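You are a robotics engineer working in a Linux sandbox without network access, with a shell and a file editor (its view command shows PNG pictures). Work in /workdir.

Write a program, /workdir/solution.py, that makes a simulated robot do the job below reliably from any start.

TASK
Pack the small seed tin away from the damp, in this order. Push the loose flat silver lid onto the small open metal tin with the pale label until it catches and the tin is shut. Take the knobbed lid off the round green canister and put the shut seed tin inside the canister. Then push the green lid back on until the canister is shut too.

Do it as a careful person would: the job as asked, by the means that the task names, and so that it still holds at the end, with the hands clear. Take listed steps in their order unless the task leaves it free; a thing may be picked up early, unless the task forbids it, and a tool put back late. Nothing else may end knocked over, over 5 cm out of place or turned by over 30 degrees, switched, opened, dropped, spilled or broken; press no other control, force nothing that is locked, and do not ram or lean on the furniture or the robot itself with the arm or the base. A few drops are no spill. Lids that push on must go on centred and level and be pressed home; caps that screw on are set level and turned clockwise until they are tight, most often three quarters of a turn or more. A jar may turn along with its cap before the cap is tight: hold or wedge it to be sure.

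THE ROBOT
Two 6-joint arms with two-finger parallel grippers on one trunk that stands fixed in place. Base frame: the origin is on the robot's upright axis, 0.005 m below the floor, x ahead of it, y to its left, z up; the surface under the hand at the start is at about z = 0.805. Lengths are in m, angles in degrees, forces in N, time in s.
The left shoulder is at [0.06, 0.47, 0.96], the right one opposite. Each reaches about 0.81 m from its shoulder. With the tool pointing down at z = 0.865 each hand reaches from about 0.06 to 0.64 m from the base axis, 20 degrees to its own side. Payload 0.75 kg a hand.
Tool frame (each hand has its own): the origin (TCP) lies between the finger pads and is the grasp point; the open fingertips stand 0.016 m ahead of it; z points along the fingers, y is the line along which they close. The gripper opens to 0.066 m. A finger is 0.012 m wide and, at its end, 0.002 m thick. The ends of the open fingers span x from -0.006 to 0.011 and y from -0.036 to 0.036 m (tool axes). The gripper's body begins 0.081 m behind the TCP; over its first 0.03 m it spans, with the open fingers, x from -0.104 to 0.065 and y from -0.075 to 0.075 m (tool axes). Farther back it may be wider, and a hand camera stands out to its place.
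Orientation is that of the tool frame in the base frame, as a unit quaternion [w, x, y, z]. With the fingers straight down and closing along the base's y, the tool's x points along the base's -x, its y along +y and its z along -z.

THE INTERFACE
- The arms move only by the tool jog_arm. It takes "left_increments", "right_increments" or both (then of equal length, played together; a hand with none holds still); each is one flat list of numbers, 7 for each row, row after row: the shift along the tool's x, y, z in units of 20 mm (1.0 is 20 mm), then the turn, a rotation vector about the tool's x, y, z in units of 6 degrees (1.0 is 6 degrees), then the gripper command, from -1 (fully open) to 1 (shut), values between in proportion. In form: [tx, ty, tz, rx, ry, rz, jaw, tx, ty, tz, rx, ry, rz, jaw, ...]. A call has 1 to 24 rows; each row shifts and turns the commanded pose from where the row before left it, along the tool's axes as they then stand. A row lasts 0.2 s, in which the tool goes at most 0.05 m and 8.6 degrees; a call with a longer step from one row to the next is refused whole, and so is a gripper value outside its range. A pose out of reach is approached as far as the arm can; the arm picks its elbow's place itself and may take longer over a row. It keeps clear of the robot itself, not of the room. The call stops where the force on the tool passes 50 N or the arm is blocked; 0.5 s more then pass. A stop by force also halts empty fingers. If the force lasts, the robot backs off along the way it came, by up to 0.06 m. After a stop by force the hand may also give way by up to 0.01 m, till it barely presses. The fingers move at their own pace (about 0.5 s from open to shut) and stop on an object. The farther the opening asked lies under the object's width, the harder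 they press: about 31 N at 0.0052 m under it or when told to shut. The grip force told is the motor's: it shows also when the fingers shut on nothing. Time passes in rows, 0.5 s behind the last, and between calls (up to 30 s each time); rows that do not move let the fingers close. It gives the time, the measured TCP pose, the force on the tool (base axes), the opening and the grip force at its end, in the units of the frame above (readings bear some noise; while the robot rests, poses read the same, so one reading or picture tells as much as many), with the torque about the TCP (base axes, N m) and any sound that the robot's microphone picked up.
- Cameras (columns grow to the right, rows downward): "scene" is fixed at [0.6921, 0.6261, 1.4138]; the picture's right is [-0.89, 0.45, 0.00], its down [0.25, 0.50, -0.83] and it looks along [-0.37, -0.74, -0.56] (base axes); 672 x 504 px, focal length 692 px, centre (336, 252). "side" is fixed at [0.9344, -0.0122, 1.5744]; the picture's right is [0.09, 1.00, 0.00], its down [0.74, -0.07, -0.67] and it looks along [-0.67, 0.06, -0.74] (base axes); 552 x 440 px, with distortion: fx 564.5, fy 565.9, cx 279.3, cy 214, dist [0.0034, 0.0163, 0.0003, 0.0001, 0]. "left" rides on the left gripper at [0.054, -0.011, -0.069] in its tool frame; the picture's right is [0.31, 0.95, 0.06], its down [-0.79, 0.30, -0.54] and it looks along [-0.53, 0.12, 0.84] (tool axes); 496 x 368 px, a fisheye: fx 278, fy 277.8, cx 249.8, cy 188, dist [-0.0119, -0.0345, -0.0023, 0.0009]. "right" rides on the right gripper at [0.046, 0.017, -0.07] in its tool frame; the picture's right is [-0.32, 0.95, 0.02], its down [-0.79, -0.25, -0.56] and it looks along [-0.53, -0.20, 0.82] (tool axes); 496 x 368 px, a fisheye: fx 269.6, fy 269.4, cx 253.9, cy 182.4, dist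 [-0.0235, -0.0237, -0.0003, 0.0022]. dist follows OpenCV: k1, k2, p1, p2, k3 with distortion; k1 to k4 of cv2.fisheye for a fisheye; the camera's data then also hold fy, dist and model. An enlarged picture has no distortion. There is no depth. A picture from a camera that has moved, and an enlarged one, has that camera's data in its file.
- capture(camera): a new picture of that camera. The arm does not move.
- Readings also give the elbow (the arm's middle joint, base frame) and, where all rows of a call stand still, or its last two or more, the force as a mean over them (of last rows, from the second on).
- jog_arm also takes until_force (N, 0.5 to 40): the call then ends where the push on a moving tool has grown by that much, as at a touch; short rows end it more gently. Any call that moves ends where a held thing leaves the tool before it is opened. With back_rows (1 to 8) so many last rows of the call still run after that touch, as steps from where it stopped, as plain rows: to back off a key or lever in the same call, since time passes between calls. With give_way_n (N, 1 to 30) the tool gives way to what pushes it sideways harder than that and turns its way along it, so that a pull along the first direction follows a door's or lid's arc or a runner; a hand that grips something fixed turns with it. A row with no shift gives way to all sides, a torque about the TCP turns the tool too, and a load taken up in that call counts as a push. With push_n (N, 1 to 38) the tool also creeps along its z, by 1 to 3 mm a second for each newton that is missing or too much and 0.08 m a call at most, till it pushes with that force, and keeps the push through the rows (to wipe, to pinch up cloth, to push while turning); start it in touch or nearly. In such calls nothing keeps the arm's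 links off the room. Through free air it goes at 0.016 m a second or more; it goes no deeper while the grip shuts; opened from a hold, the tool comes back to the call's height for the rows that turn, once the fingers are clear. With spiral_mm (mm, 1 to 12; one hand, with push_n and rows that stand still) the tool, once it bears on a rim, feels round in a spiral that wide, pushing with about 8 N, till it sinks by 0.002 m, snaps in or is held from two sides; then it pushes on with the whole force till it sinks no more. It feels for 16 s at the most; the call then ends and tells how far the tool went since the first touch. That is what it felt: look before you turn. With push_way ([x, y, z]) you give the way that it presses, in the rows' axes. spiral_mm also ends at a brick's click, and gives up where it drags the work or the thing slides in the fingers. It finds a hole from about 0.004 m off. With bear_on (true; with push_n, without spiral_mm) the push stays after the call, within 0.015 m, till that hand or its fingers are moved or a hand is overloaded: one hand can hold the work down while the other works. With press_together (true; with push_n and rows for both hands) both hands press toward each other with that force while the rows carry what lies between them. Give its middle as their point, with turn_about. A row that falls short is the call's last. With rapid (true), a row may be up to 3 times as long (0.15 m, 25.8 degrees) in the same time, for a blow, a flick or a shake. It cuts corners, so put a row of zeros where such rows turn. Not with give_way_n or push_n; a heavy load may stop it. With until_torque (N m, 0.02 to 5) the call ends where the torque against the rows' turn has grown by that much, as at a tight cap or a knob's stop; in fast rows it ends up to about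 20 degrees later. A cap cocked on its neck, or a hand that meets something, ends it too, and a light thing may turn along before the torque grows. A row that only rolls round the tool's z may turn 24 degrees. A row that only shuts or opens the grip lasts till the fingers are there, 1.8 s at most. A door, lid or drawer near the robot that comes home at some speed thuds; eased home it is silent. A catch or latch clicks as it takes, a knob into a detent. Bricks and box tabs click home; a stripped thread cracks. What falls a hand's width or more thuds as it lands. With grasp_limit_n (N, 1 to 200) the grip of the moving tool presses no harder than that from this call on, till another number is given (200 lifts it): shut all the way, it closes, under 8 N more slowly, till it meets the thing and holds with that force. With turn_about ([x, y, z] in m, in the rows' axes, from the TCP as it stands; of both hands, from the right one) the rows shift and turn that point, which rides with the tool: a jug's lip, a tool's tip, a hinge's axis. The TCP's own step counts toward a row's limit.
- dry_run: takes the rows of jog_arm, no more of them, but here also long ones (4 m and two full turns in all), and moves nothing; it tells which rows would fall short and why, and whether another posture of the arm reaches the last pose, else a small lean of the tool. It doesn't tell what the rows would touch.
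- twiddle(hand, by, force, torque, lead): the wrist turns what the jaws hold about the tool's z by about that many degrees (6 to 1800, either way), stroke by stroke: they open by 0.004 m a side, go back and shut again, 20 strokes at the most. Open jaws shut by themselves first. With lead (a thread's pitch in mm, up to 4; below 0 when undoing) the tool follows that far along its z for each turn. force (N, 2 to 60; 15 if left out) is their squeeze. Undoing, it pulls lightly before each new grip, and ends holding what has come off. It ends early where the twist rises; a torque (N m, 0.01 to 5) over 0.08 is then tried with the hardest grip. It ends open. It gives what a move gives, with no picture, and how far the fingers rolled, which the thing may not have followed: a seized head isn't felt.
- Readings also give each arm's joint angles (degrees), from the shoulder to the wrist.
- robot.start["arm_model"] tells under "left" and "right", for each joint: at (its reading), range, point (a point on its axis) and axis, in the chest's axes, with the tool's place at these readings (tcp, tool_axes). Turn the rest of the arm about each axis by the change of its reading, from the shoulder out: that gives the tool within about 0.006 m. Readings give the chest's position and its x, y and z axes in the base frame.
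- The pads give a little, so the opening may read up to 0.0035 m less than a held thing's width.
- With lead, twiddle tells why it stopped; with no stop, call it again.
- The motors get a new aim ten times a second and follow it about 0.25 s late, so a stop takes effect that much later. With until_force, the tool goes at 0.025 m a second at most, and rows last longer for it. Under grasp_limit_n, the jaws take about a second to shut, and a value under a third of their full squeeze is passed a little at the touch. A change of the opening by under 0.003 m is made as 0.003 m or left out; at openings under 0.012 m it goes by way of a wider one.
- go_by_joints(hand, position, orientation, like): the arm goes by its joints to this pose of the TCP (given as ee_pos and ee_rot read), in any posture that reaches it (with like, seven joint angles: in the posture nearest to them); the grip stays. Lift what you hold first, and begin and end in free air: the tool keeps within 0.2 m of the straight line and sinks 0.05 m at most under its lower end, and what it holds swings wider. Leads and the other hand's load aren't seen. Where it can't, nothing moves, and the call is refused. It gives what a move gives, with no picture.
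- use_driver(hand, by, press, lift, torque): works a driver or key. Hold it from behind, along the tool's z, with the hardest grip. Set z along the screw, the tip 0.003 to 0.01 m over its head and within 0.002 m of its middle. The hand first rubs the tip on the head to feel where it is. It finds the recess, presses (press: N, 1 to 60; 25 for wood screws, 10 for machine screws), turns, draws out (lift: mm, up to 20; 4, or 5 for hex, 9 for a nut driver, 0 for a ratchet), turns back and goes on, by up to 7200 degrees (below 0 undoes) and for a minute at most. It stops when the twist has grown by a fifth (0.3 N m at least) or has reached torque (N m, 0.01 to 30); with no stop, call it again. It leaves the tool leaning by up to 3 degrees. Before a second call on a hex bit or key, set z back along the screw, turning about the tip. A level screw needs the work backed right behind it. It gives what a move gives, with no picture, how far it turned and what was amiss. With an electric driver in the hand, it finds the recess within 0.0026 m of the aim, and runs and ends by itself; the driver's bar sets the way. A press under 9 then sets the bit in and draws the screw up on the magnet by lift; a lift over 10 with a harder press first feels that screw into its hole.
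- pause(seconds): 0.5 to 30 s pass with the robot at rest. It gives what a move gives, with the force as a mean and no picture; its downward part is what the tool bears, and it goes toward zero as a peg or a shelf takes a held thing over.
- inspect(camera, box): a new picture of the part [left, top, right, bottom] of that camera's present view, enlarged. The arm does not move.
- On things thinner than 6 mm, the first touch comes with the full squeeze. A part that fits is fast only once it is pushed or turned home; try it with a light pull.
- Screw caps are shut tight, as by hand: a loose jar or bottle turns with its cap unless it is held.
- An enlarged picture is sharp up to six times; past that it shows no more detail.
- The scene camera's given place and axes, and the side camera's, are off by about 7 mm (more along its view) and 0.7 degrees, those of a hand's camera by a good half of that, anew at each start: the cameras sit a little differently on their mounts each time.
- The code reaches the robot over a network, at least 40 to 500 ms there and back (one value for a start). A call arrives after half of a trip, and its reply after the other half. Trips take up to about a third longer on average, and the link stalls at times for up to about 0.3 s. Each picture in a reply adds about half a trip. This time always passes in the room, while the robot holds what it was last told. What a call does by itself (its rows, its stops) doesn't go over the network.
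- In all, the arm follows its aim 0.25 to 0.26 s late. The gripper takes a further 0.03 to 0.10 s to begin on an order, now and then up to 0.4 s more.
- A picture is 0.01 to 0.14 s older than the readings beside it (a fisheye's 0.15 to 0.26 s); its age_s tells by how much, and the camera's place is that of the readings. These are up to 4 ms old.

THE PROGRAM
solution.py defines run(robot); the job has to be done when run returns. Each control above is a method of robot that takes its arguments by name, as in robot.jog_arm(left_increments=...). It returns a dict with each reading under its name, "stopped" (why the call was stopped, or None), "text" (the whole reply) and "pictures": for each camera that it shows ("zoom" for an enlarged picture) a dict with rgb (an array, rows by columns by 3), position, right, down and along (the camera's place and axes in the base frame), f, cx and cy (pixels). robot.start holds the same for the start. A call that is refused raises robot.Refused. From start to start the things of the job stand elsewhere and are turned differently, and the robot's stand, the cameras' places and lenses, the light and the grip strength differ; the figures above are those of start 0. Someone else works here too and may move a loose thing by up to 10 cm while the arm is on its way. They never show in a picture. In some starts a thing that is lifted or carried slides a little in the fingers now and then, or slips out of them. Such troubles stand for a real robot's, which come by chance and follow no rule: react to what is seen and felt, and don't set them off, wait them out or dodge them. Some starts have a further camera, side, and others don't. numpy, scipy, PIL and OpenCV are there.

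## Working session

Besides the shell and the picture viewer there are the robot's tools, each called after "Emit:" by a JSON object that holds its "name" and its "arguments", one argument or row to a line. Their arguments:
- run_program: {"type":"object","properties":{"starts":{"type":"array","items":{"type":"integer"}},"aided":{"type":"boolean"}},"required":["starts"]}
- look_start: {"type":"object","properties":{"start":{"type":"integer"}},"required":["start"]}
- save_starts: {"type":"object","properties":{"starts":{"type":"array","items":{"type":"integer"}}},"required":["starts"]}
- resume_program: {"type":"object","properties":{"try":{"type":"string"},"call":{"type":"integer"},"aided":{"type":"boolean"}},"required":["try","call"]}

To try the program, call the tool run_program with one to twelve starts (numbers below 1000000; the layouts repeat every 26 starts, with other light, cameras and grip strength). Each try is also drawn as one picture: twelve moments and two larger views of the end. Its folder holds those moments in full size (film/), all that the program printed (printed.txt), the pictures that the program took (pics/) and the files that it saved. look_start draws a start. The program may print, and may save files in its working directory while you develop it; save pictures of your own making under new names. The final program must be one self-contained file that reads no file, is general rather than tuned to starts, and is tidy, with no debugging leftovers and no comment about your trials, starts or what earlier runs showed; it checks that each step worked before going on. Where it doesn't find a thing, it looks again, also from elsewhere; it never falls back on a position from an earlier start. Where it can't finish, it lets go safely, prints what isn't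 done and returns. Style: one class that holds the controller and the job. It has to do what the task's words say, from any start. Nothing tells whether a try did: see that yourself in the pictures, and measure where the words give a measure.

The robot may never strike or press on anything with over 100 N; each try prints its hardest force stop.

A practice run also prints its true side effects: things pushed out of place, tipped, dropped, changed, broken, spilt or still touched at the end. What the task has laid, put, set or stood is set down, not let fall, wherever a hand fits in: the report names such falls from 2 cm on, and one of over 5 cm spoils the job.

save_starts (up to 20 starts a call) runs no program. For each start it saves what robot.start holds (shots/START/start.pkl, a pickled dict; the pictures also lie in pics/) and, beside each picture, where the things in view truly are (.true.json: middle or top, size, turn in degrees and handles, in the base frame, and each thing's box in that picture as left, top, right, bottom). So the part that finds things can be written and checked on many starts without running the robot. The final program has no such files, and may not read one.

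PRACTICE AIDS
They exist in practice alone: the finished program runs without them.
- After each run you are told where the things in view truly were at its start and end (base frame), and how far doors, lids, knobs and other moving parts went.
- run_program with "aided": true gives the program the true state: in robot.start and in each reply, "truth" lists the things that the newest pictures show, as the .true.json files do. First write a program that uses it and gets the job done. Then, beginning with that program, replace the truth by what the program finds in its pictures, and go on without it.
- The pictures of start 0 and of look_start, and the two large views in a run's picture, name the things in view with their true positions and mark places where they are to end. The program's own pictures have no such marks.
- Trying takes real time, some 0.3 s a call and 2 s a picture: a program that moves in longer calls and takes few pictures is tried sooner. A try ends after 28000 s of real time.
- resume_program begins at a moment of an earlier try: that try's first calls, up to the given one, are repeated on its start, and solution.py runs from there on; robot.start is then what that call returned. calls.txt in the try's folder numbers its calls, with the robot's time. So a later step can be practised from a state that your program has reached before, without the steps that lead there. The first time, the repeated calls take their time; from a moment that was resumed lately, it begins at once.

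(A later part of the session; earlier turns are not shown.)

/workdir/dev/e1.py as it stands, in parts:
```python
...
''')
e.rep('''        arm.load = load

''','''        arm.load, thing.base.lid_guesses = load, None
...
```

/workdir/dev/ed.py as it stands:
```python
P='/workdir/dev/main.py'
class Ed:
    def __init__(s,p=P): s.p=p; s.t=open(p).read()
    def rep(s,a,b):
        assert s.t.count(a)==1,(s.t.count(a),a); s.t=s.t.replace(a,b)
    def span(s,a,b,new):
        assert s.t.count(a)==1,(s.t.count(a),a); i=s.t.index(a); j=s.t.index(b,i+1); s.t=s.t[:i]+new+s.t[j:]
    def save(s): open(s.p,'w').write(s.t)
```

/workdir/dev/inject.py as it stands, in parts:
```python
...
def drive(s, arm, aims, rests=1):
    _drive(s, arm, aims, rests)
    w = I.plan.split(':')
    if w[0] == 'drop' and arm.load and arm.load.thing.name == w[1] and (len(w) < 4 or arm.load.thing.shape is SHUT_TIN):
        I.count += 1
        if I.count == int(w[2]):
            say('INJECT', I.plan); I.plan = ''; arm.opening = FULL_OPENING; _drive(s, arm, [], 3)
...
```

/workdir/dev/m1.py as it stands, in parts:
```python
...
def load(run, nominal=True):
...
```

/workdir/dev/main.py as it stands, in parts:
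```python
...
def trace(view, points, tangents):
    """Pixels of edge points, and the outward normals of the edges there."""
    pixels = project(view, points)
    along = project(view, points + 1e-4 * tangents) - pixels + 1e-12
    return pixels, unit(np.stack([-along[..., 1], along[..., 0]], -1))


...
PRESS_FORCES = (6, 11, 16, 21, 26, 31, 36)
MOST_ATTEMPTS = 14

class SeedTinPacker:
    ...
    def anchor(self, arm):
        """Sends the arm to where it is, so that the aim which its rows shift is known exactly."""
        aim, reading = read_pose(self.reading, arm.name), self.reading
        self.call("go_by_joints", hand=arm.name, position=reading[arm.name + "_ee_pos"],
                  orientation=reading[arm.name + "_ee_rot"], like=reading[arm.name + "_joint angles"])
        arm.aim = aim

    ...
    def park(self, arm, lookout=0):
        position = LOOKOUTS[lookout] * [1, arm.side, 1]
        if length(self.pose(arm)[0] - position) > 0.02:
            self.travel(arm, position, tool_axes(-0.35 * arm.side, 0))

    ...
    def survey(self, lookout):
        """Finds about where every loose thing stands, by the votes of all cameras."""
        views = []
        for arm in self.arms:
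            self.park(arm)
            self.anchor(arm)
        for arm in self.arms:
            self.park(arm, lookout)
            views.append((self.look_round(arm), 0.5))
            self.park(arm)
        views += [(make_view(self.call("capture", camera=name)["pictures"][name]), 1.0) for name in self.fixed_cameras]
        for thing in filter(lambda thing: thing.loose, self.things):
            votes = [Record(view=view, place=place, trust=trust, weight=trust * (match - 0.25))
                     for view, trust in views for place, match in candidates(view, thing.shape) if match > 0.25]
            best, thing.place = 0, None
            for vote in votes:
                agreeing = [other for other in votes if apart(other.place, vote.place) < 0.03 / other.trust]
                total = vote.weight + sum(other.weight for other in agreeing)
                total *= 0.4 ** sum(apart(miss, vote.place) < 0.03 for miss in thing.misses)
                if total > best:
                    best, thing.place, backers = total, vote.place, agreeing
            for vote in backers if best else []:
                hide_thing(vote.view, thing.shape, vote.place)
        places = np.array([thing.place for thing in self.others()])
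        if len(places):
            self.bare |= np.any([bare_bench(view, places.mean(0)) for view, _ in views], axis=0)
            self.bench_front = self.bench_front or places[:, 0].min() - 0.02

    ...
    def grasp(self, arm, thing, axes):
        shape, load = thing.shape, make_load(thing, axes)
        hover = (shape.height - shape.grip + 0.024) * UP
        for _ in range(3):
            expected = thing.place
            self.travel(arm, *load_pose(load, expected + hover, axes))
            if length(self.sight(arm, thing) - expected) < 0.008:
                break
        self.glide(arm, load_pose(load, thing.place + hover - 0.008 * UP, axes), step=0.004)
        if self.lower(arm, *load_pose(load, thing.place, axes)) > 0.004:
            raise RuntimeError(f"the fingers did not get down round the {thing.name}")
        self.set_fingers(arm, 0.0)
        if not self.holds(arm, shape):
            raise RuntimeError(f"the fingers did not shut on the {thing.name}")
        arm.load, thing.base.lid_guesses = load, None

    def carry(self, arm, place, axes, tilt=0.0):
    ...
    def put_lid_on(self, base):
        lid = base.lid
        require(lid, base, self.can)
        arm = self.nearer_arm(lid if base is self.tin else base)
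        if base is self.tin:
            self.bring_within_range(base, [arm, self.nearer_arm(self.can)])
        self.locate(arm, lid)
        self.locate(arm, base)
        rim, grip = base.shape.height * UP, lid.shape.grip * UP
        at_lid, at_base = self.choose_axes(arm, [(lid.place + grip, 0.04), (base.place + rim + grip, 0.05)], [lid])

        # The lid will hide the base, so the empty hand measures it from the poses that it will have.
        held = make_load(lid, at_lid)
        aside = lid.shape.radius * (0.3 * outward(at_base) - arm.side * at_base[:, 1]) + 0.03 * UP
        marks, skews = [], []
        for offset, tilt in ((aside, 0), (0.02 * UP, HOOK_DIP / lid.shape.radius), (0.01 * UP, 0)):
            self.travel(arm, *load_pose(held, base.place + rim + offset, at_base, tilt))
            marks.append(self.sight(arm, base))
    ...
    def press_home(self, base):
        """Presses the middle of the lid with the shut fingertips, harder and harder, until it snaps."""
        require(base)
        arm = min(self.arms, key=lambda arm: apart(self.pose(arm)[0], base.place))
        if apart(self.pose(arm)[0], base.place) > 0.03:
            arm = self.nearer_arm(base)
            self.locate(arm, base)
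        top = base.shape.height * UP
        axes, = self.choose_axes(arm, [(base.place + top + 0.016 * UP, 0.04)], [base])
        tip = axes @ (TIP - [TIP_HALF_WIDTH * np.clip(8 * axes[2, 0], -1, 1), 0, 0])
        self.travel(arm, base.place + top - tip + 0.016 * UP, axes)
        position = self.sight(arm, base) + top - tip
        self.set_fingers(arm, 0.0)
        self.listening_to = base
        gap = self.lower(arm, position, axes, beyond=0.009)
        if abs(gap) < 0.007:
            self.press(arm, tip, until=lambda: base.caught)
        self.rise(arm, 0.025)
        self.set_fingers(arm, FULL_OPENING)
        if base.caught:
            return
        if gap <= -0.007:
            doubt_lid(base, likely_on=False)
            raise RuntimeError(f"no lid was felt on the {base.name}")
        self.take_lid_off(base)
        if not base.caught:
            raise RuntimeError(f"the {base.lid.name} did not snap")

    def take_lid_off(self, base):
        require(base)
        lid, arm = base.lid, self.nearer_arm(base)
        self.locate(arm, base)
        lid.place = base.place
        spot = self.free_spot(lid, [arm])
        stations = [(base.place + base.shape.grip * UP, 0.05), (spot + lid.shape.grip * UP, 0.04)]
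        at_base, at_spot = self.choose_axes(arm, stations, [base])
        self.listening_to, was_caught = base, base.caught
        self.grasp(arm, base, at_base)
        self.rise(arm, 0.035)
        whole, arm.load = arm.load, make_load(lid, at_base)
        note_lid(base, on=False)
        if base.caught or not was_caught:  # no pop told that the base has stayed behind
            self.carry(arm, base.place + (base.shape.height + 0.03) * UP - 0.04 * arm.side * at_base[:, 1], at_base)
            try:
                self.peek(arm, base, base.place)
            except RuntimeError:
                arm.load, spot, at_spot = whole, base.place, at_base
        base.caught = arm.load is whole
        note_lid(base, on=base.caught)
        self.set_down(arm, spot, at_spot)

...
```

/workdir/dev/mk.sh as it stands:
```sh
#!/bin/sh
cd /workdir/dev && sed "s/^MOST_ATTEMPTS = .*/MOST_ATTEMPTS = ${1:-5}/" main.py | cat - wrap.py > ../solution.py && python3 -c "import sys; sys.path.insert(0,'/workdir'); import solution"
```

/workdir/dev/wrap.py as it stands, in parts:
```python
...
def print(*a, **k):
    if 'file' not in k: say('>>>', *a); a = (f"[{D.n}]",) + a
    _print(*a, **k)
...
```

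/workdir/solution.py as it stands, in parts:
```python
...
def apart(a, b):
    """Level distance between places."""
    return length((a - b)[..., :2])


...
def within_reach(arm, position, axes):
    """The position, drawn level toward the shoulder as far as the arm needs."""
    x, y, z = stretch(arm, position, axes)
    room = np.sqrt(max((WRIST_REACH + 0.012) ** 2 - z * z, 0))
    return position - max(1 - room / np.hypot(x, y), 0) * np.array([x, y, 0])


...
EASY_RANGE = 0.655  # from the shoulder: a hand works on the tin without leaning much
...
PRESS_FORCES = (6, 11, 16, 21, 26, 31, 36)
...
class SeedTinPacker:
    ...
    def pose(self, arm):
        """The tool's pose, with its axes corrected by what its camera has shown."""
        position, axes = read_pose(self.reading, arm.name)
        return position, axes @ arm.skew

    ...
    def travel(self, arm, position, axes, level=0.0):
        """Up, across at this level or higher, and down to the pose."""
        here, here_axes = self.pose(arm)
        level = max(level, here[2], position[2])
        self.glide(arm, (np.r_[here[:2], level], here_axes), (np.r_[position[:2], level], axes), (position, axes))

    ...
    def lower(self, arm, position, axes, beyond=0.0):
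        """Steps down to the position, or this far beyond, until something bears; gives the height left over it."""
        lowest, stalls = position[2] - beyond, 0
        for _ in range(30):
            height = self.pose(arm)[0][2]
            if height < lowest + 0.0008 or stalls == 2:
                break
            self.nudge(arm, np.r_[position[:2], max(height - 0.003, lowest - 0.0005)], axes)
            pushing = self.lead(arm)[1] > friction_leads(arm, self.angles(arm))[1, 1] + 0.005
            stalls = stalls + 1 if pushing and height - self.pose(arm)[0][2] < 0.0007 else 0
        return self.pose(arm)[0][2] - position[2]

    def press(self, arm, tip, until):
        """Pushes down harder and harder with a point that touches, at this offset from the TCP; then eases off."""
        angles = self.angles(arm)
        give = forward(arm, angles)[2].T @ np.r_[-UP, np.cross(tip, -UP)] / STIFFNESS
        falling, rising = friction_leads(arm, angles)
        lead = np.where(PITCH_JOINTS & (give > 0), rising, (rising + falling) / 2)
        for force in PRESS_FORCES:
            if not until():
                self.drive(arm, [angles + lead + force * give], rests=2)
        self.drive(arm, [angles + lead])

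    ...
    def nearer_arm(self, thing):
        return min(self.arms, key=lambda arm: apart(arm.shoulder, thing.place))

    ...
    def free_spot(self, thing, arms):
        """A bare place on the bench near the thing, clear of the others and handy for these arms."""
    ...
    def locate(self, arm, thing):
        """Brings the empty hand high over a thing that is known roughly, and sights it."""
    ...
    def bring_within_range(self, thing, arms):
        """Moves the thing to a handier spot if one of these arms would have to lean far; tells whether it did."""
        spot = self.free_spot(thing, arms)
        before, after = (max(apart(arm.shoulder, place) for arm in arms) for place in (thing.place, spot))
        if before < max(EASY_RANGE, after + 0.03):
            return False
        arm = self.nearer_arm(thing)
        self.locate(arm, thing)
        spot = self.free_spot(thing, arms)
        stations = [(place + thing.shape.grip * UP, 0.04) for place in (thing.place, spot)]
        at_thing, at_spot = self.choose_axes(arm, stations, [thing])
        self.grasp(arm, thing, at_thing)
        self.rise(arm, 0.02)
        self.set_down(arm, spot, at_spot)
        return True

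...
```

```bash
cd /workdir && grep -v 'follow\|axes' runs/022_start29/trace.txt | cut -c1-200 | head -90
```

```text
[0 0s] FREE_HANDS
[0 0s] >>> plan drop:silver lid:2
[8 9s] survey canister [408.0,132.0,800.0] err [-12.0,-3.0,4.0] seed tin [468.0,12.0,800.0] err [-5.0,-5.0,4.0] silver lid [412.0,-116.0,800.0] err [-5.0,0.0,4.0] cams [(0.98, '[3.9,-3.4,-2.3]'), (1.0
[8 9s] PUT_LID_ON seed tin
[8 9s]  spot seed tin [388.0,-4.0,800.0]
[11 27s]  sight r silver lid [424.2,-114.4,792.8] m0.39 s0.84 up [-3.2  0.5] skew [-0.9  0.7 -0. ] err [7.2,1.6,-3.2]
[13 31s]  sight r seed tin [471.9,21.1,797.7] m0.41 s0.65 up [-0.6 -0.7] skew [-0.9  1.6 -0. ] err [-1.1,4.1,1.7]
[15 36s]  sight r seed tin [469.6,21.4,795.3] m0.58 s0.63 up [-1.5  0.2] skew [-2.2  2.   0.5] err [-3.4,4.4,-0.7]
[17 39s]  sight r seed tin [466.1,23.7,796.4] m0.31 s0.71 up [0.7 1.5] skew [-2.2  0.4  0.5] err [-6.9,6.7,0.4]
[19 43s]  sight r seed tin [470.1,22.5,795.0] m0.55 s0.62 up [-0.3 -1.3] skew [-2.   1.7  0.4] err [-2.9,5.5,-1.0]
[20 47s] GRASP right silver lid
[22 52s]  sight r silver lid [412.5,-108.3,797.7] m0.36 s0.81 up [ 0.3 -0.4] skew [-1.8  1.7  0.4] err [-4.5,7.7,1.7]
[24 55s]  sight r silver lid [412.5,-107.8,798.0] m0.38 s0.74 up [ 0.  -0.5] skew [-1.7  1.8  0.3] err [-4.5,8.2,2.0]
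[33 66s]  lower -0.1,-0.2,18.5|0 0.2,0.5,16.8|6 0.4,0.6,12.5|6 -0.2,0.1,10.2|6 0.3,-0.7,6.4|7 0.6,-0.1,4.8|6 0.7,0.2,1.2|6 0.7,0.2,0.8|5 9
[38 76s] INJECT drop:silver lid:2
[39 78s] >>> Setback: the silver lid is no longer between the fingers.
[39 78s] FREE_HANDS
[47 88s] survey canister [408.0,132.0,800.0] err [-12.0,-3.0,4.0] seed tin [468.0,12.0,800.0] err [-7.0,-3.0,4.0] silver lid [392.0,44.0,800.0] err [-5.0,-3.0,4.0] cams [(0.98, '[3.9,-3.4,-2.3]'), (1.
[47 88s] PUT_LID_ON seed tin
[47 88s]  spot seed tin [536.0,244.0,800.0]
[50 104s]  sight l silver lid [402.5,40.2,794.8] m0.58 s0.72 up [-2.   0.1] skew [ 0.5  0.5 -0. ] err [5.5,-6.8,-1.2]
[52 108s]  sight l seed tin [474.6,9.0,797.7] m0.48 s0.67 up [-0.4 -0.1] skew [ 0.9  0.7 -0.1] err [-0.4,-6.0,1.7]
[54 114s]  sight l seed tin [471.2,6.7,797.2] m0.49 s0.70 up [-2.9  0.3] skew [ 1.5  3.5 -0.3] err [-3.8,-8.3,1.2]
[56 117s]  sight l seed tin [467.9,2.5,799.0] m0.54 s0.74 up [1.5 0.5] skew [0.7 2.3 0.3] err [-7.1,-12.5,3.0]
[58 121s]  sight l seed tin [471.3,6.2,797.6] m0.55 s0.80 up [-1.3 -0.2] skew [1.3 3.5 0.1] err [-3.7,-8.8,1.6]
[59 125s] GRASP left silver lid
[62 132s]  sight l silver lid [395.3,35.9,794.1] m0.50 s0.63 up [-1.4  0.7] skew [1.  3.7 0.2] err [-1.7,-11.1,-1.9]
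[64 134s]  sight l silver lid [394.8,37.0,794.2] m0.50 s0.67 up [-1.5  2.4] skew [0.4 3.8 0.4] err [-2.2,-10.0,-1.8]
[74 145s]  lower -1.1,-0.8,19.8|0 -0.7,-0.7,17.6|4 -0.6,0.9,10.4|5 0.1,-0.6,6.3|4 -0.1,0.1,2.8|3 0.2,-0.8,1.9|7 0.3,-1.0,1.8|11 0.4,-1.0,1.7|12 10
[80 157s]  load silver lid  grip at [2.5,0.6,9.2] up [-17.6   0. ] m0.61 s0.65 tilt 0.9 w0.0577 rel [-2.0,-30.0,93.0] tilts 179 0
[81 157s]  peek 0.56 [0.0,0.0,0.0] 
[86 172s]  lower 2.4,-1.8,8.0|0 1.8,-0.7,7.5|7 1.7,-0.6,7.4|14 3
[87 172s]  load silver lid  grip at [2.7,0.9,8.8] up [-17.    0.8] m0.68 s0.60 tilt 1.2 w0.0577 rel [-6.0,2.0,58.0] tilts 179 1
[87 172s]  HOOK False
[90 178s]  load silver lid  grip at [3.1,0.1,6.7] up [-19.4   1.3] m0.47 s0.86 tilt 2.7 w0.0577 rel [-18.0,-17.0,89.0] tilts 179 0
[91 178s]  peek 0.51 [6.0,-3.0,0.0] 
[96 193s]  lower 1.2,-2.0,10.3|0 0.9,-1.5,9.9|4 1.2,-1.2,9.8|10 3
[97 193s]  load silver lid  grip at [3.0,0.1,6.8] up [-21.1   1.4] m0.45 s0.87 tilt 1.4 w0.0577 rel [-9.0,2.0,58.0] tilts 180 0
[97 193s]  HOOK False
[100 199s]  load silver lid  grip at [2.5,0.8,8.8] up [-18.9   0.4] m0.54 s0.71 tilt 2.7 w0.0577 rel [-19.0,-15.0,83.0] tilts 178 0
[101 199s]  peek 0.44 [10.8,-5.1,0.0] 
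[119 227s]  lower -2.6,4.1,8.0|0 0.6,1.1,8.6|1 -0.8,0.3,7.1|9 1.4,-2.3,7.3|10 -1.2,0.4,7.4|9 -1.3,0.3,7.1|12 -0.4,-0.6,6.8|18 0.1,-1.0,6.8|16 16
[120 227s]  load silver lid  grip at [2.8,0.1,5.9] up [-20.8   0.8] m0.41 s0.87 tilt 1.8 w0.0573 rel [-11.0,2.0,58.0] tilts 180 0
[120 227s]  HOOK False
[121 231s] >>> Setback: the silver lid did not go over the rim.
[121 231s] FREE_HANDS
[122 233s]  spot silver lid [388.0,-8.0,794.0]
[122 233s] SET_DOWN left
[124 237s]  load silver lid  grip at [2.3,0.7,8.1] up [-18.7  -0.4] m0.60 s0.73 tilt 2.3 w0.0573 rel [-133.0,8.0,10.0] tilts 178 0
[132 247s]  lower 1.3,0.5,13.8|0 -1.7,-1.0,10.9|2 0.3,-0.7,7.0|5 -0.2,0.4,4.5|4 -0.1,1.0,2.7|7 0.8,0.1,2.6|8 1.9,-1.2,2.6|9 1.8,-1.2,2.5|11 9
[147 279s] survey canister [412.0,132.0,800.0] err [-10.0,-5.0,4.0] seed tin [520.0,-8.0,800.0] err [-6.0,-3.0,4.0] silver lid [388.0,0.0,800.0] err [-6.0,-1.0,4.0] cams [(0.98, '[3.9,-3.4,-2.3]'), (1
[147 279s] PUT_LID_ON seed tin
[147 279s]  spot seed tin [580.0,232.0,800.0]
[150 296s]  sight r seed tin [521.8,0.3,795.9] m0.46 s0.62 up [-0.2 -0.9] skew [-1.8  2.7  0.2] err [-4.2,5.3,-0.1]
[150 296s]  spot seed tin [580.0,232.0,796.0]
[150 296s] GRASP right seed tin
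[152 302s]  sight r seed tin [504.9,5.9,790.3] m0.26 s0.88 up [3.6 2.8] skew [-1.5 -1.8 -0.2] err [-21.1,10.9,-5.7]
[154 305s]  sight r seed tin [505.2,6.8,791.4] m0.61 s0.79 up [ 0.1 -0.4] skew [-1.3 -1.6 -0.5] err [-20.8,11.8,-4.6]
[166 318s]  lower -0.6,-0.3,27.0|0 0.3,-0.3,23.1|4 -0.5,1.2,11.3|6 0.7,1.0,11.2|5 1.3,-0.6,8.6|3 0.4,-0.3,5.7|4 -0.5,0.3,3.3|5 -0.3,-0.1,-0.5|8 12
[169 323s] SET_DOWN right
[172 331s]  load seed tin  grip at [3.1,-0.1,8.1] up [-48.9  -0.1] m0.32 s0.52 tilt 4.5 w0.0523 rel [104.0,-142.0,0.0] tilts 0 0
[177 339s]   !! pop None
[181 344s]  lower -54.8,-78.0,47.0|0 -63.6,-83.3,53.3|4 -1.5,-122.5,17.3|7 -15.6,-126.9,4.9|-10 -45.6,-71.5,25.2|13 -79.0,-74.2,3.3|-12 -40.0,-83.4,34.0|8 -51.9,-87.8,48.1|-10 10
[191 365s]  sight l silver lid [390.2,-1.4,792.9] m0.64 s0.94 up [-1.4 -0.3] skew [1.7 3.7 0. ] err [-3.8,-2.4,-3.1]
[192 368s]   !! None stopped in row 3 (right hand): the force on the tool passed its limit at 56 N (the readings are from after the stop); the commanded pose is now the measured one
[192 368s] >>> Setback: the right arm was stopped: stopped in row 3 (right hand): the force on the tool passed its limit at 56 N (the readings are from after the stop); the commanded pose is now the m
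[192 368s] FREE_HANDS
[206 401s] survey canister None seed tin [604.0,88.0,800.0] err [78.0,93.0,4.0] silver lid [388.0,0.0,800.0] err [-6.0,-1.0,4.0] cams [(0.98, '[3.9,-3.4,-2.3]'), (1.0, '[0.6,-2.7,-2.7]')]
[206 401s] PUT_LID_ON seed tin
[206 401s] >>> Setback: the canister shows in no camera.
[206 401s] FREE_HANDS
[216 425s] survey canister None seed tin [604.0,88.0,800.0] err [78.0,93.0,4.0] silver lid [388.0,0.0,800.0] err [-6.0,-1.0,4.0] cams [(0.98, '[3.9,-3.4,-2.3]'), (1.0, '[0.6,-2.7,-2.7]')]
[216 425s] PUT_LID_ON seed tin
[216 425s] >>> Setback: the canister shows in no camera.
[216 425s] FREE_HANDS
[226 449s] survey canister None seed tin [604.0,88.0,800.0] err [78.0,93.0,4.0] silver lid [388.0,0.0,800.0] err [-6.0,-1.0,4.0] cams [(0.98, '[3.9,-3.4,-2.3]'), (1.0, '[0.6,-2.7,-2.7]')]
[226 449s] PUT_LID_ON seed tin
[226 449s] >>> Setback: the canister shows in no camera.
[226 449s] FREE_HANDS
[232 459s] survey canister None seed tin [608.0,84.0,800.0] err [82.0,89.0,4.0] silver lid [388.0,0.0,800.0] err [-6.0,-1.0,4.0] cams [(0.98, '[3.9,-3.4,-2.3]'), (1.0, '[0.6,-2.7,-2.7]')]
[232 459s] PUT_LID_ON seed tin
[232 459s] >>> Setback: the canister shows in no camera.
[232 459s] FREE_HANDS
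[232 459s] >>> Not done: put the silver lid on the seed tin; press the silver lid home; open the canister; put the seed tin in the canister; put the green lid back on; press the green lid home.
[232 459s] cpu 82 leads [0.1  0.18] [ 0.02 -0.  ]
```

View /workdir/runs/022_start29/film.png

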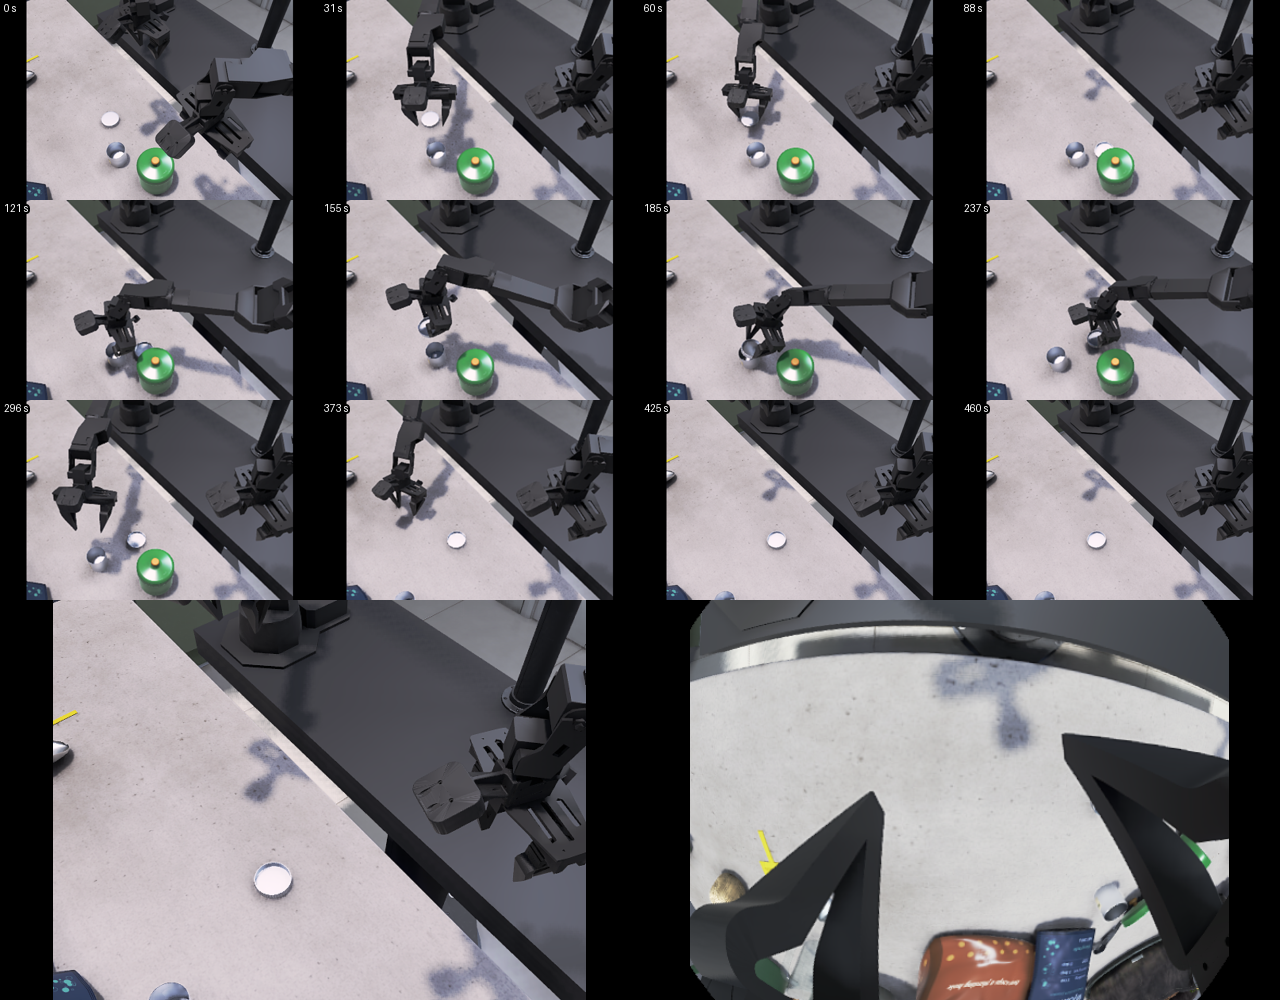

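```bash
cd /workdir && grep -v 'follow\|axes' runs/022_start27/trace.txt | cut -c1-200 | sed -n 3,18p; python3 - <<'E'
import pickle,numpy as np
for run in ['022_start27','022_start35']:
    L=pickle.load(open(f'/workdir/runs/{run}/log.pkl','rb')); last=None; out=[]
    for k,r in L:
        if k=='jog_arm': last=r
        if k=='jog_arm' and run[-2:]=='27' and 21<=r['n']<=24: print(r['n'],r['stopped'],r['right_grip_width'],r['left_grip_width'],r.get('heard'),r['right_ee_pos'],r['left_ee_pos'])
        if k=='jog_arm' and max(r['left_contact_force'][2],r['right_contact_force'][2])>14: out.append((r['n'],round(max(r['left_contact_force'][2],r['right_contact_force'][2])),round(max(np.linalg.norm(r['left_contact_force']),np.linalg.norm(r['right_contact_force']))),r.get('heard') or ''))
    print(run,out[:18])
import glob
for run in sorted(glob.glob('/workdir/runs/02[01]_*')):
    L=pickle.load(open(f'{run}/log.pkl','rb')); out=[]; seq=[]
    for k,r in L:
        if k=='jog_arm': last=r
        if k=='drive':
            if r['by']=='press_home': seq.append(round(last[r['arm']+'_contact_force'][2]))
            elif seq: out.append(seq[:-1]); seq=[]
    print(run[-2:],out,end='; ')
E
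```

```text
[8 10s] survey canister [496.0,280.0,800.0] err [-10.0,11.0,-8.0] seed tin [484.0,36.0,800.0] err [-11.0,4.0,-8.0] silver lid [436.0,-144.0,800.0] err [-11.0,1.0,-8.0] cams [(0.99, '[-2.8,-1.7,0.1]'),
[8 10s] PUT_LID_ON seed tin
[8 10s]  spot seed tin [416.0,4.0,800.0]
[11 30s]  sight l seed tin [492.9,35.8,807.2] m0.49 s0.70 up [-0.5  1.2] skew [-0.5  1.2  0.1] err [-2.1,3.8,-0.8]
[11 30s]  spot seed tin [416.0,4.0,807.0]
[11 30s] GRASP left seed tin
[13 34s]  sight l seed tin [494.9,33.5,808.7] m0.58 s0.85 up [ 0.7 -0.6] skew [-0.5  0.3  0.2] err [-0.1,1.5,0.7]
[19 42s]  lower 0.7,0.5,28.0|0 -0.0,0.0,26.7|-3 -1.5,1.0,20.2|5 -2.0,2.2,9.9|5 1.3,-1.4,8.8|0 -2.2,1.9,-0.8|5 6
[22 47s] SET_DOWN left
[23 50s]   !! None stopped in row 9 (left hand): the held thing left the tool; the commanded pose is now the measured one
[23 50s] >>> Setback: the seed tin is no longer between the fingers.
[23 50s] FREE_HANDS
[33 63s] survey canister [496.0,280.0,800.0] err [-10.0,11.0,-8.0] seed tin [420.0,-4.0,800.0] err [3.0,-11.0,-8.0] silver lid [436.0,-144.0,800.0] err [-11.0,1.0,-8.0] cams [(0.99, '[-2.8,-1.7,0.1]')
[33 63s] PUT_LID_ON seed tin
[33 63s]  spot seed tin [416.0,-4.0,800.0]
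[36 80s]  sight r silver lid [454.1,-138.6,810.1] m0.46 s0.91 up [-1.  -0.5] skew [-0.1  0.5 -0. ] err [7.1,6.4,2.1]
21 None 0.0659 0.0514 None [0.2595, -0.2516, 1.0872] [0.4925, 0.0358, 0.8619]
22 None 0.0659 0.0514 None [0.2595, -0.2516, 1.0872] [0.4929, 0.0347, 0.8857]
23 stopped in row 9 (left hand): the held thing left the tool; the commanded pose is now the measured one 0.0659 0.0 None [0.2595, -0.2517, 1.0872] [0.4161, 0.0034, 0.883]
24 None 0.0659 0.0 None [0.2595, -0.2517, 1.0872] [0.4162, 0.0034, 0.883]
022_start27 [(74, 16, 28, ''), (95, 17, 31, ''), (97, 24, 30, ''), (98, 27, 28, ''), (99, 33, 37, ''), (130, 15, 15, ''), (131, 21, 22, ''), (132, 30, 40, ''), (133, 30, 30, ''), (134, 38, 44, ''), (162, 14, 23, ''), (164, 20, 32, ''), (165, 23, 29, ''), (166, 29, 35, ''), (198, 15, 28, ''), (201, 15, 16, ''), (202, 26, 38, ''), (203, 21, 27, '')]
022_start35 [(43, 18, 31, ''), (58, 15, 28, ''), (60, 17, 29, ''), (61, 17, 19, ''), (62, 17, 20, ''), (63, 30, 40, 'snap'), (202, 14, 25, ''), (204, 20, 31, ''), (205, 21, 24, ''), (206, 28, 37, ''), (234, 18, 24, ''), (235, 27, 42, ''), (236, 27, 30, ''), (237, 34, 41, ''), (271, 18, 26, ''), (272, 22, 28, ''), (273, 30, 39, ''), (306, 22, 28, '')]
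15 [[14, 16, 21, 24]]; 23 [[15, 19, 23]]; 24 [[6, 11, 16, 27, 31]]; 26 [[6, 11, 24, 22]]; 27 []; 28 [[16, 16]]; 29 [[14]]; 30 [[11, 20, 24, 30]]; 31 [[11, 20, 25]]; 32 [[17, 20], []]; t4 [[13, 18, 24, 26]]; t8 []; 33 [[13, 19]]; 34 [[7, 22, 21, 20]]; 35 [[16, 17, 25]]; 36 [[17, 16, 22, 20]]; 37 [[12, 14]]; 38 []; 39 [[15, 18, 22]]; 40 [[15, 20, 23, 27]]; 41 [[12, 14]]; 42 []; 43 [[]]; 44 [[11, 18, 21]]; 
```

```bash
cd /workdir && grep -v 'follow\|axes' runs/022_start33/trace.txt | cut -c1-170 | grep -A14 INJECT; grep -m3 'load silver' runs/022_start33/trace.txt | cut -c1-170; grep -h inside runs/022*/trace.txt | awk '{printf "%s ",$NF}'
```

```text
[74 160s] INJECT drop:silver lid:4
[75 162s]  HOOK FAIL
[75 162s] >>> Setback: the silver lid is no longer between the fingers.
[75 162s] FREE_HANDS
[83 173s] survey canister [524.0,280.0,800.0] err [7.0,10.0,-4.0] seed tin [468.0,4.0,800.0] err [7.0,7.0,-4.0] cams [(0.93, '[-2.4,1.3,0.4]'), (1.0, '[2.2,0.8,-3.0]')]
[83 173s] PRESS_HOME seed tin
[86 191s]  sight l seed tin [466.5,-4.6,789.0] m0.42 s0.64 up [0.8 1.1] skew [-3.2  0.8  1.4] err [5.5,-1.6,-15.0]
[88 196s]  sight l seed tin [463.9,-3.8,798.9] m0.46 s0.63 up [ 0.  -1.2] skew [-2.5 -0.1  1.2] err [2.9,-0.8,-5.1]
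[94 205s]  lower 0.7,-1.3,1.0|0 1.6,-0.4,1.0|5 -0.3,0.7,-5.0|4 0.3,-0.2,-5.5|0 0.5,-0.8,-9.5|5 5
[97 210s] >>> Setback: no lid was felt on the seed tin.
[97 210s] FREE_HANDS
[109 241s] survey canister [524.0,284.0,800.0] err [7.0,14.0,-4.0] seed tin [416.0,64.0,800.0] err [8.0,9.0,-4.0] silver lid [380.0,-76.0,800.0] err [-11.0,-11.0,-4.0] ca
[109 241s] PUT_LID_ON seed tin
[109 241s]  spot seed tin [460.0,12.0,800.0]
[112 259s]  sight r silver lid [391.8,-68.1,806.0] m0.50 s0.76 up [0.9 2. ] skew [-1.2 -3.2  0.6] err [0.8,-3.1,2.0]
[71 151s]  load silver lid  grip at [1.9,-0.2,8.3] up [-17.8  -0.1] m0.68 s0.87 tilt 0.1 w0.0585 rel [-17.0,25.0,90.0] tilts 1 0
[137 310s]  load silver lid  grip at [2.8,-0.2,10.1] up [-24.6  -0.3] m0.33 s0.68 tilt 1.1 w0.058 rel [-19.0,24.0,88.0] tilts 180 0
[144 328s]  load silver lid  grip at [2.7,-0.1,10.3] up [-26.   -0.4] m0.62 s0.78 tilt 1.1 w0.0577 rel [-4.0,-6.0,58.0] tilts 180 0
0.38 0.62 0.22 0.81 0.19 0.83 0.19 0.73 0.25 0.34 0.34 0.30 0.36 0.24 0.24 0.20 0.73 0.19 0.85 0.14 0.16 0.77 0.35 0.75 
```

```bash
cd /workdir/dev && python3 - <<'E'
from ed import *
e=Ed()
e.rep('''        for force in PRESS_FORCES:
            if not until():
                self.drive(arm, [angles + lead + force * give], rests=2)
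''','''        with suppress(RuntimeError):  # the robot's own force limit just ends the push
            for force in PRESS_FORCES:
                if not until():
                    self.drive(arm, [angles + lead + force * give], rests=2)
''')
e.rep('''        here, here_axes = self.pose(arm)
        level = max(level, here[2], position[2])
''','''        if apart(within_reach(arm, position, axes @ arm.skew.T), position) > 0.025:
            raise RuntimeError(f"the {arm.name} arm does not reach that far")
        here, here_axes = self.pose(arm)
        level = max(level, here[2], position[2])
''')
e.rep('''            height = self.pose(arm)[0][2]
            if height < lowest''','''            if apart(self.pose(arm)[0], position) > 0.025:
                raise RuntimeError(f"the {arm.name} hand is off its way down")
            height = self.pose(arm)[0][2]
            if height < lowest''')
e.span('''        spot = self.free_spot(thing, arms)
        before, after''','''        stations = [(place + thing.shape.grip''','''        arm = self.nearer_arm(thing)
        arms = {user.name: user for user in (*arms, arm)}.values()
        spot = self.free_spot(thing, arms)
        before, after = (max(apart(user.shoulder, place) for user in arms) for place in (thing.place, spot))
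        if before < max(EASY_RANGE, after + 0.03):
            return False
        self.locate(arm, thing)
        spot = self.free_spot(thing, arms)
''')
e.save()
E
cat ../runs/02[012]_*/trace.txt | grep follow | python3 -c "
import sys,re,numpy as np
v=[np.hypot(*eval(l.split()[-1])[:2]) for l in sys.stdin]; print(np.sort(v)[-12:])"
./mk.sh 5; cat inject.py >> ../solution.py
```

```text
[  6.44748013   9.20054346   9.88129546  10.48093507  12.01041215
  13.73790377  13.88416364  14.54166428  65.02999308  94.30217389
 200.72530981 206.10941269]
```

Emit:
{"name": "run_program", "arguments": {
  "starts": [27,29,35],
  "aided": true
}}

```text
start 27: the program ran to its end; ended at 469 s after 260 calls; force stops 0; side effects: none; picture: runs/023_start27/film.png
truly, at the start (base frame, m): marigold seed tin middle [0.495, 0.032, 0.837], turned 107.0 degrees; storage tin middle [0.506, 0.269, 0.853], turned 97.0 degrees; tin lid middle [0.447, -0.145, 0.814], turned -60.0 degrees; lid middle [0.506, 0.269, 0.906], turned 97.0 degrees
truly, at the end (base frame, m): marigold seed tin middle [0.525, 0.26, 0.841], turned 124.0 degrees; storage tin middle [0.516, 0.263, 0.853], turned 97.0 degrees; lid middle [0.516, 0.263, 0.906], turned 96.0 degrees; tin lid middle [0.525, 0.26, 0.867], turned -24.0 degrees; grow bag rim middle [0.399, 0.652, 1.001]; dry leaf middle [0.536, 0.465, 0.809], turned 7.0 degrees
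[0] plan nosnap_tin
[260] The shut seed tin is in the shut canister.

start 29: the program ran to its end; ended at 350 s after 165 calls; force stops 0; side effects: none; picture: runs/023_start29/film.png
truly, at the start (base frame, m): marigold seed tin middle [0.473, 0.017, 0.825], turned 40.0 degrees; storage tin middle [0.42, 0.135, 0.841], turned -61.0 degrees; lid middle [0.42, 0.135, 0.894], turned -61.0 degrees; tin lid middle [0.417, -0.116, 0.802], turned -107.0 degrees
truly, at the end (base frame, m): marigold seed tin middle [0.466, -0.018, 0.825], turned 63.0 degrees; storage tin middle [0.405, 0.159, 0.841], turned -66.0 degrees; lid middle [0.405, 0.159, 0.894], turned -62.0 degrees; tin lid middle [0.419, 0.045, 0.802], turned 69.0 degrees
[0] plan drop:silver lid:2
[40] Setback: the silver lid is no longer between the fingers.
[74] Setback: the fingers did not get down round the silver lid.
[103] Setback: no lid was felt on the seed tin.
[136] Setback: the fingers did not get down round the silver lid.
[163] Setback: no lid was felt on the seed tin.
[165] Not done: press the silver lid home; open the canister; put the seed tin in the canister; put the green lid back on; press the green lid home.

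start 35: the program ran to its end; ended at 747 s after 427 calls; force stops 3, the hardest at 50 N; side effects: none; picture: runs/023_start35/film.png
truly, at the start (base frame, m): marigold seed tin middle [0.435, -0.036, 0.835], turned 7.0 degrees; storage tin middle [0.561, 0.03, 0.851], turned 103.0 degrees; tin lid middle [0.474, -0.164, 0.812], turned -105.0 degrees; lid middle [0.561, 0.03, 0.904], turned 103.0 degrees
truly, at the end (base frame, m): marigold seed tin middle [0.579, 0.026, 0.839], turned 20.0 degrees; storage tin middle [0.571, 0.021, 0.851], turned 107.0 degrees; grow bag rim middle [0.4, 0.625, 0.998]; lid middle [0.571, 0.021, 0.904], turned 102.0 degrees; tin lid middle [0.579, 0.026, 0.865], turned -82.0 degrees
[0] plan nosnap_can
[232] Setback: the fingers did not get down round the canister.
[272] Setback: the fingers did not get down round the canister.
[364] Setback: the green lid did not snap.
[427] The shut seed tin is in the shut canister.
```

```bash
cd /workdir && grep -v 'follow' runs/023_start35/trace.txt | cut -c1-200 | grep -B7 'did not get down' | head -18; grep -v 'follow' runs/023_start29/trace.txt | cut -c1-200 | grep -m1 -B10 'did not get down'; python3 - <<'E'
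import glob,re,collections
G=collections.defaultdict(list)
for run in sorted(glob.glob('/workdir/runs/02[0-3]_*')):
    cur=None
    for l in open(run+'/trace.txt'):
        if 'GRASP' in l: cur=l.split('GRASP')[1].split(None,1)[1].strip()
        elif cur and ' lower' in l: G[cur].append(float(l.split()[-2].split(',')[2].split('|')[0])); cur=None
for k,v in G.items(): print(k,len(v),sorted(v)[:2],sorted(v)[-12:])
E
```

```text
[225 380s] TAKE_LID_OFF canister
[227 382s]  sight l canister [564.2,19.4,805.4] m0.61 s0.86 up [ 0. -0.] skew [ 3.2 -0.2 -2. ] err [-2.8,-6.6,-0.6]
[227 382s]  spot green lid [416.0,92.0,805.0]
[227 382s]  axes l lean 36 swing [0, 0]
[227 382s] GRASP left canister
[229 386s]  sight l canister [564.2,19.9,805.1] m0.60 s0.78 up [-0.  -0.1] skew [ 3.3 -0.2 -2. ] err [-2.8,-6.1,-0.9]
[232 393s]  lower 1.5,-0.3,37.9|0 2.2,-0.9,40.8|-4 1.6,-0.7,40.8|-4 3
[232 393s] >>> Setback: the fingers did not get down round the canister.
--
[265 449s] TAKE_LID_OFF canister
[267 451s]  sight l canister [561.3,20.4,805.4] m0.62 s0.87 up [0.  0.1] skew [ 3.1 -0.1 -1.9] err [-2.7,-6.6,-0.6]
[267 451s]  spot green lid [520.0,176.0,805.0]
[267 451s]  axes l lean 36 swing [0, 0]
[267 451s] GRASP left canister
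[269 456s]  sight l canister [561.0,20.7,804.5] m0.59 s0.78 up [-0.3 -0.2] skew [ 3.4 -0.1 -2.1] err [-3.0,-6.3,-1.5]
[272 462s]  lower 1.2,-1.5,39.0|0 0.9,-1.5,44.4|-5 0.3,-2.3,46.0|-4 3
[272 462s] >>> Setback: the fingers did not get down round the canister.
[53 106s]  sight l seed tin [471.2,8.3,796.2] m0.43 s0.66 up [-2.1 -0.1] skew [ 2.4  2.6 -0.6] err [-3.8,-5.7,0.2]
[53 106s]  axes l lean 12 swing [15, 0]
[55 109s]  sight l seed tin [471.5,7.2,796.5] m0.57 s0.77 up [-0.1 -0.3] skew [ 2.7  2.4 -0.6] err [-3.5,-6.8,0.5]
[57 113s]  sight l seed tin [470.5,6.4,796.4] m0.57 s0.60 up [0.7 1. ] skew [ 1.7  2.7 -0. ] err [-4.5,-7.6,0.4]
[59 116s]  sight l seed tin [471.9,7.7,796.3] m0.60 s0.80 up [-0.5 -0.9] skew [ 2.6  2.3 -0.3] err [-3.1,-6.3,0.3]
[60 121s] GRASP left silver lid
[62 125s]  sight l silver lid [420.3,33.9,789.8] m0.52 s0.58 up [ 1.6 -1.8] skew [ 2.7  1.9 -0.3] err [1.3,-11.1,-6.2]
[64 128s]  sight l silver lid [416.0,36.4,796.1] m0.50 s0.72 up [-1.1  1.8] skew [ 2.5  2.3 -0.2] err [-3.0,-8.6,0.1]
[66 130s]  sight l silver lid [417.1,37.6,794.8] m0.51 s0.61 up [1.1 2.4] skew [ 2.   2.4 -0.1] err [-1.9,-7.4,-1.2]
[74 141s]  lower 3.2,-10.0,42.4|0 1.0,-6.3,41.4|20 -1.0,-1.0,40.4|20 1.3,-0.4,40.9|16 2.3,-1.7,39.9|20 3.0,-1.5,39.1|18 2.7,-1.3,38.8|24 1.8,-1.0,38.5|26 8
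[74 141s] >>> Setback: the fingers did not get down round the silver lid.
seed tin 72 [-4.2, -3.6] [0.1, 0.2, 0.3, 0.3, 0.3, 0.4, 0.4, 0.4, 0.5, 0.6, 0.6, 0.6]
silver lid 48 [-2.2, -1.9] [0.6, 0.6, 0.6, 0.7, 0.7, 0.7, 0.8, 0.8, 0.8, 1.7, 38.1, 38.5]
canister 39 [-2.5, -2.4] [0.2, 0.3, 0.4, 0.4, 0.4, 0.6, 0.6, 0.7, 0.7, 0.8, 40.8, 46.0]
green lid 35 [-5.3, -4.1] [0.3, 0.3, 0.3, 0.4, 0.4, 0.5, 0.6, 0.6, 0.6, 0.7, 0.8, 0.8]
```

```bash
cd /workdir/dev && python3 - <<'E'
from ed import *
e=Ed()
e.rep("        arm.load, thing.base.lid_guesses = load, None\n","        arm.load = load\n")
e.rep('''        self.locate(arm, lid)
        self.locate(arm, base)
''','''        self.locate(arm, lid)
        base.lid_guesses = None
        self.locate(arm, base)
''')
e.rep('''        self.grasp(arm, base, at_base)
''','''        self.grasp(arm, base, at_base)
        base.lid_guesses = None
''')
e.rep('''        self.take_lid_off(base)
        if not base.caught:''','''        self.anchor(arm)
        self.take_lid_off(base)
        if not base.caught:''')
e.rep('''        """Sends the arm to where it is, so that the aim which its rows shift is known exactly."""
''','''        """Parks the arm and sends it to where it is, so that the aim which its rows shift is known exactly."""
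        self.park(arm)
''')
e.rep('''            self.park(arm)
            self.anchor(arm)
''','''            self.anchor(arm)
''')
e.rep("MOST_ATTEMPTS = 14","MOST_ATTEMPTS = 10")
e.save()
E
./mk.sh 7
cat > judge.py <<'E'
import glob,sys,re
for run in sorted(sum([glob.glob('/workdir/runs/'+a+'*') for a in sys.argv[1:]],[])):
    T=open(run+'/trace.txt').read()
    def lo(p): 
        v=[float(x) for x in re.findall(p,T)]; return min(v) if v else None
    ok='\n'.join(l for l in T.split('\n') if 'FAIL' not in l); TT=T; T=ok
    print(run.split('_')[-1],'hooks',''.join(x[0] for x in re.findall(r'HOOK (\w+)',TT)),'inside',*re.findall(r'inside (\S+)',T),'sight',lo(r'sight .* m([\d.]+)'),lo(r'sight .* s([\d.]+)'),'load',lo(r'load .* m([\d.]+)'),lo(r'load .* s([\d.]+)'),'peek',lo(r'peek ([\d.]+)'),'fails',*re.findall(r'sight . (.*) FAIL.*err (\S+)',TT))
E
```

```text
(no output)
```

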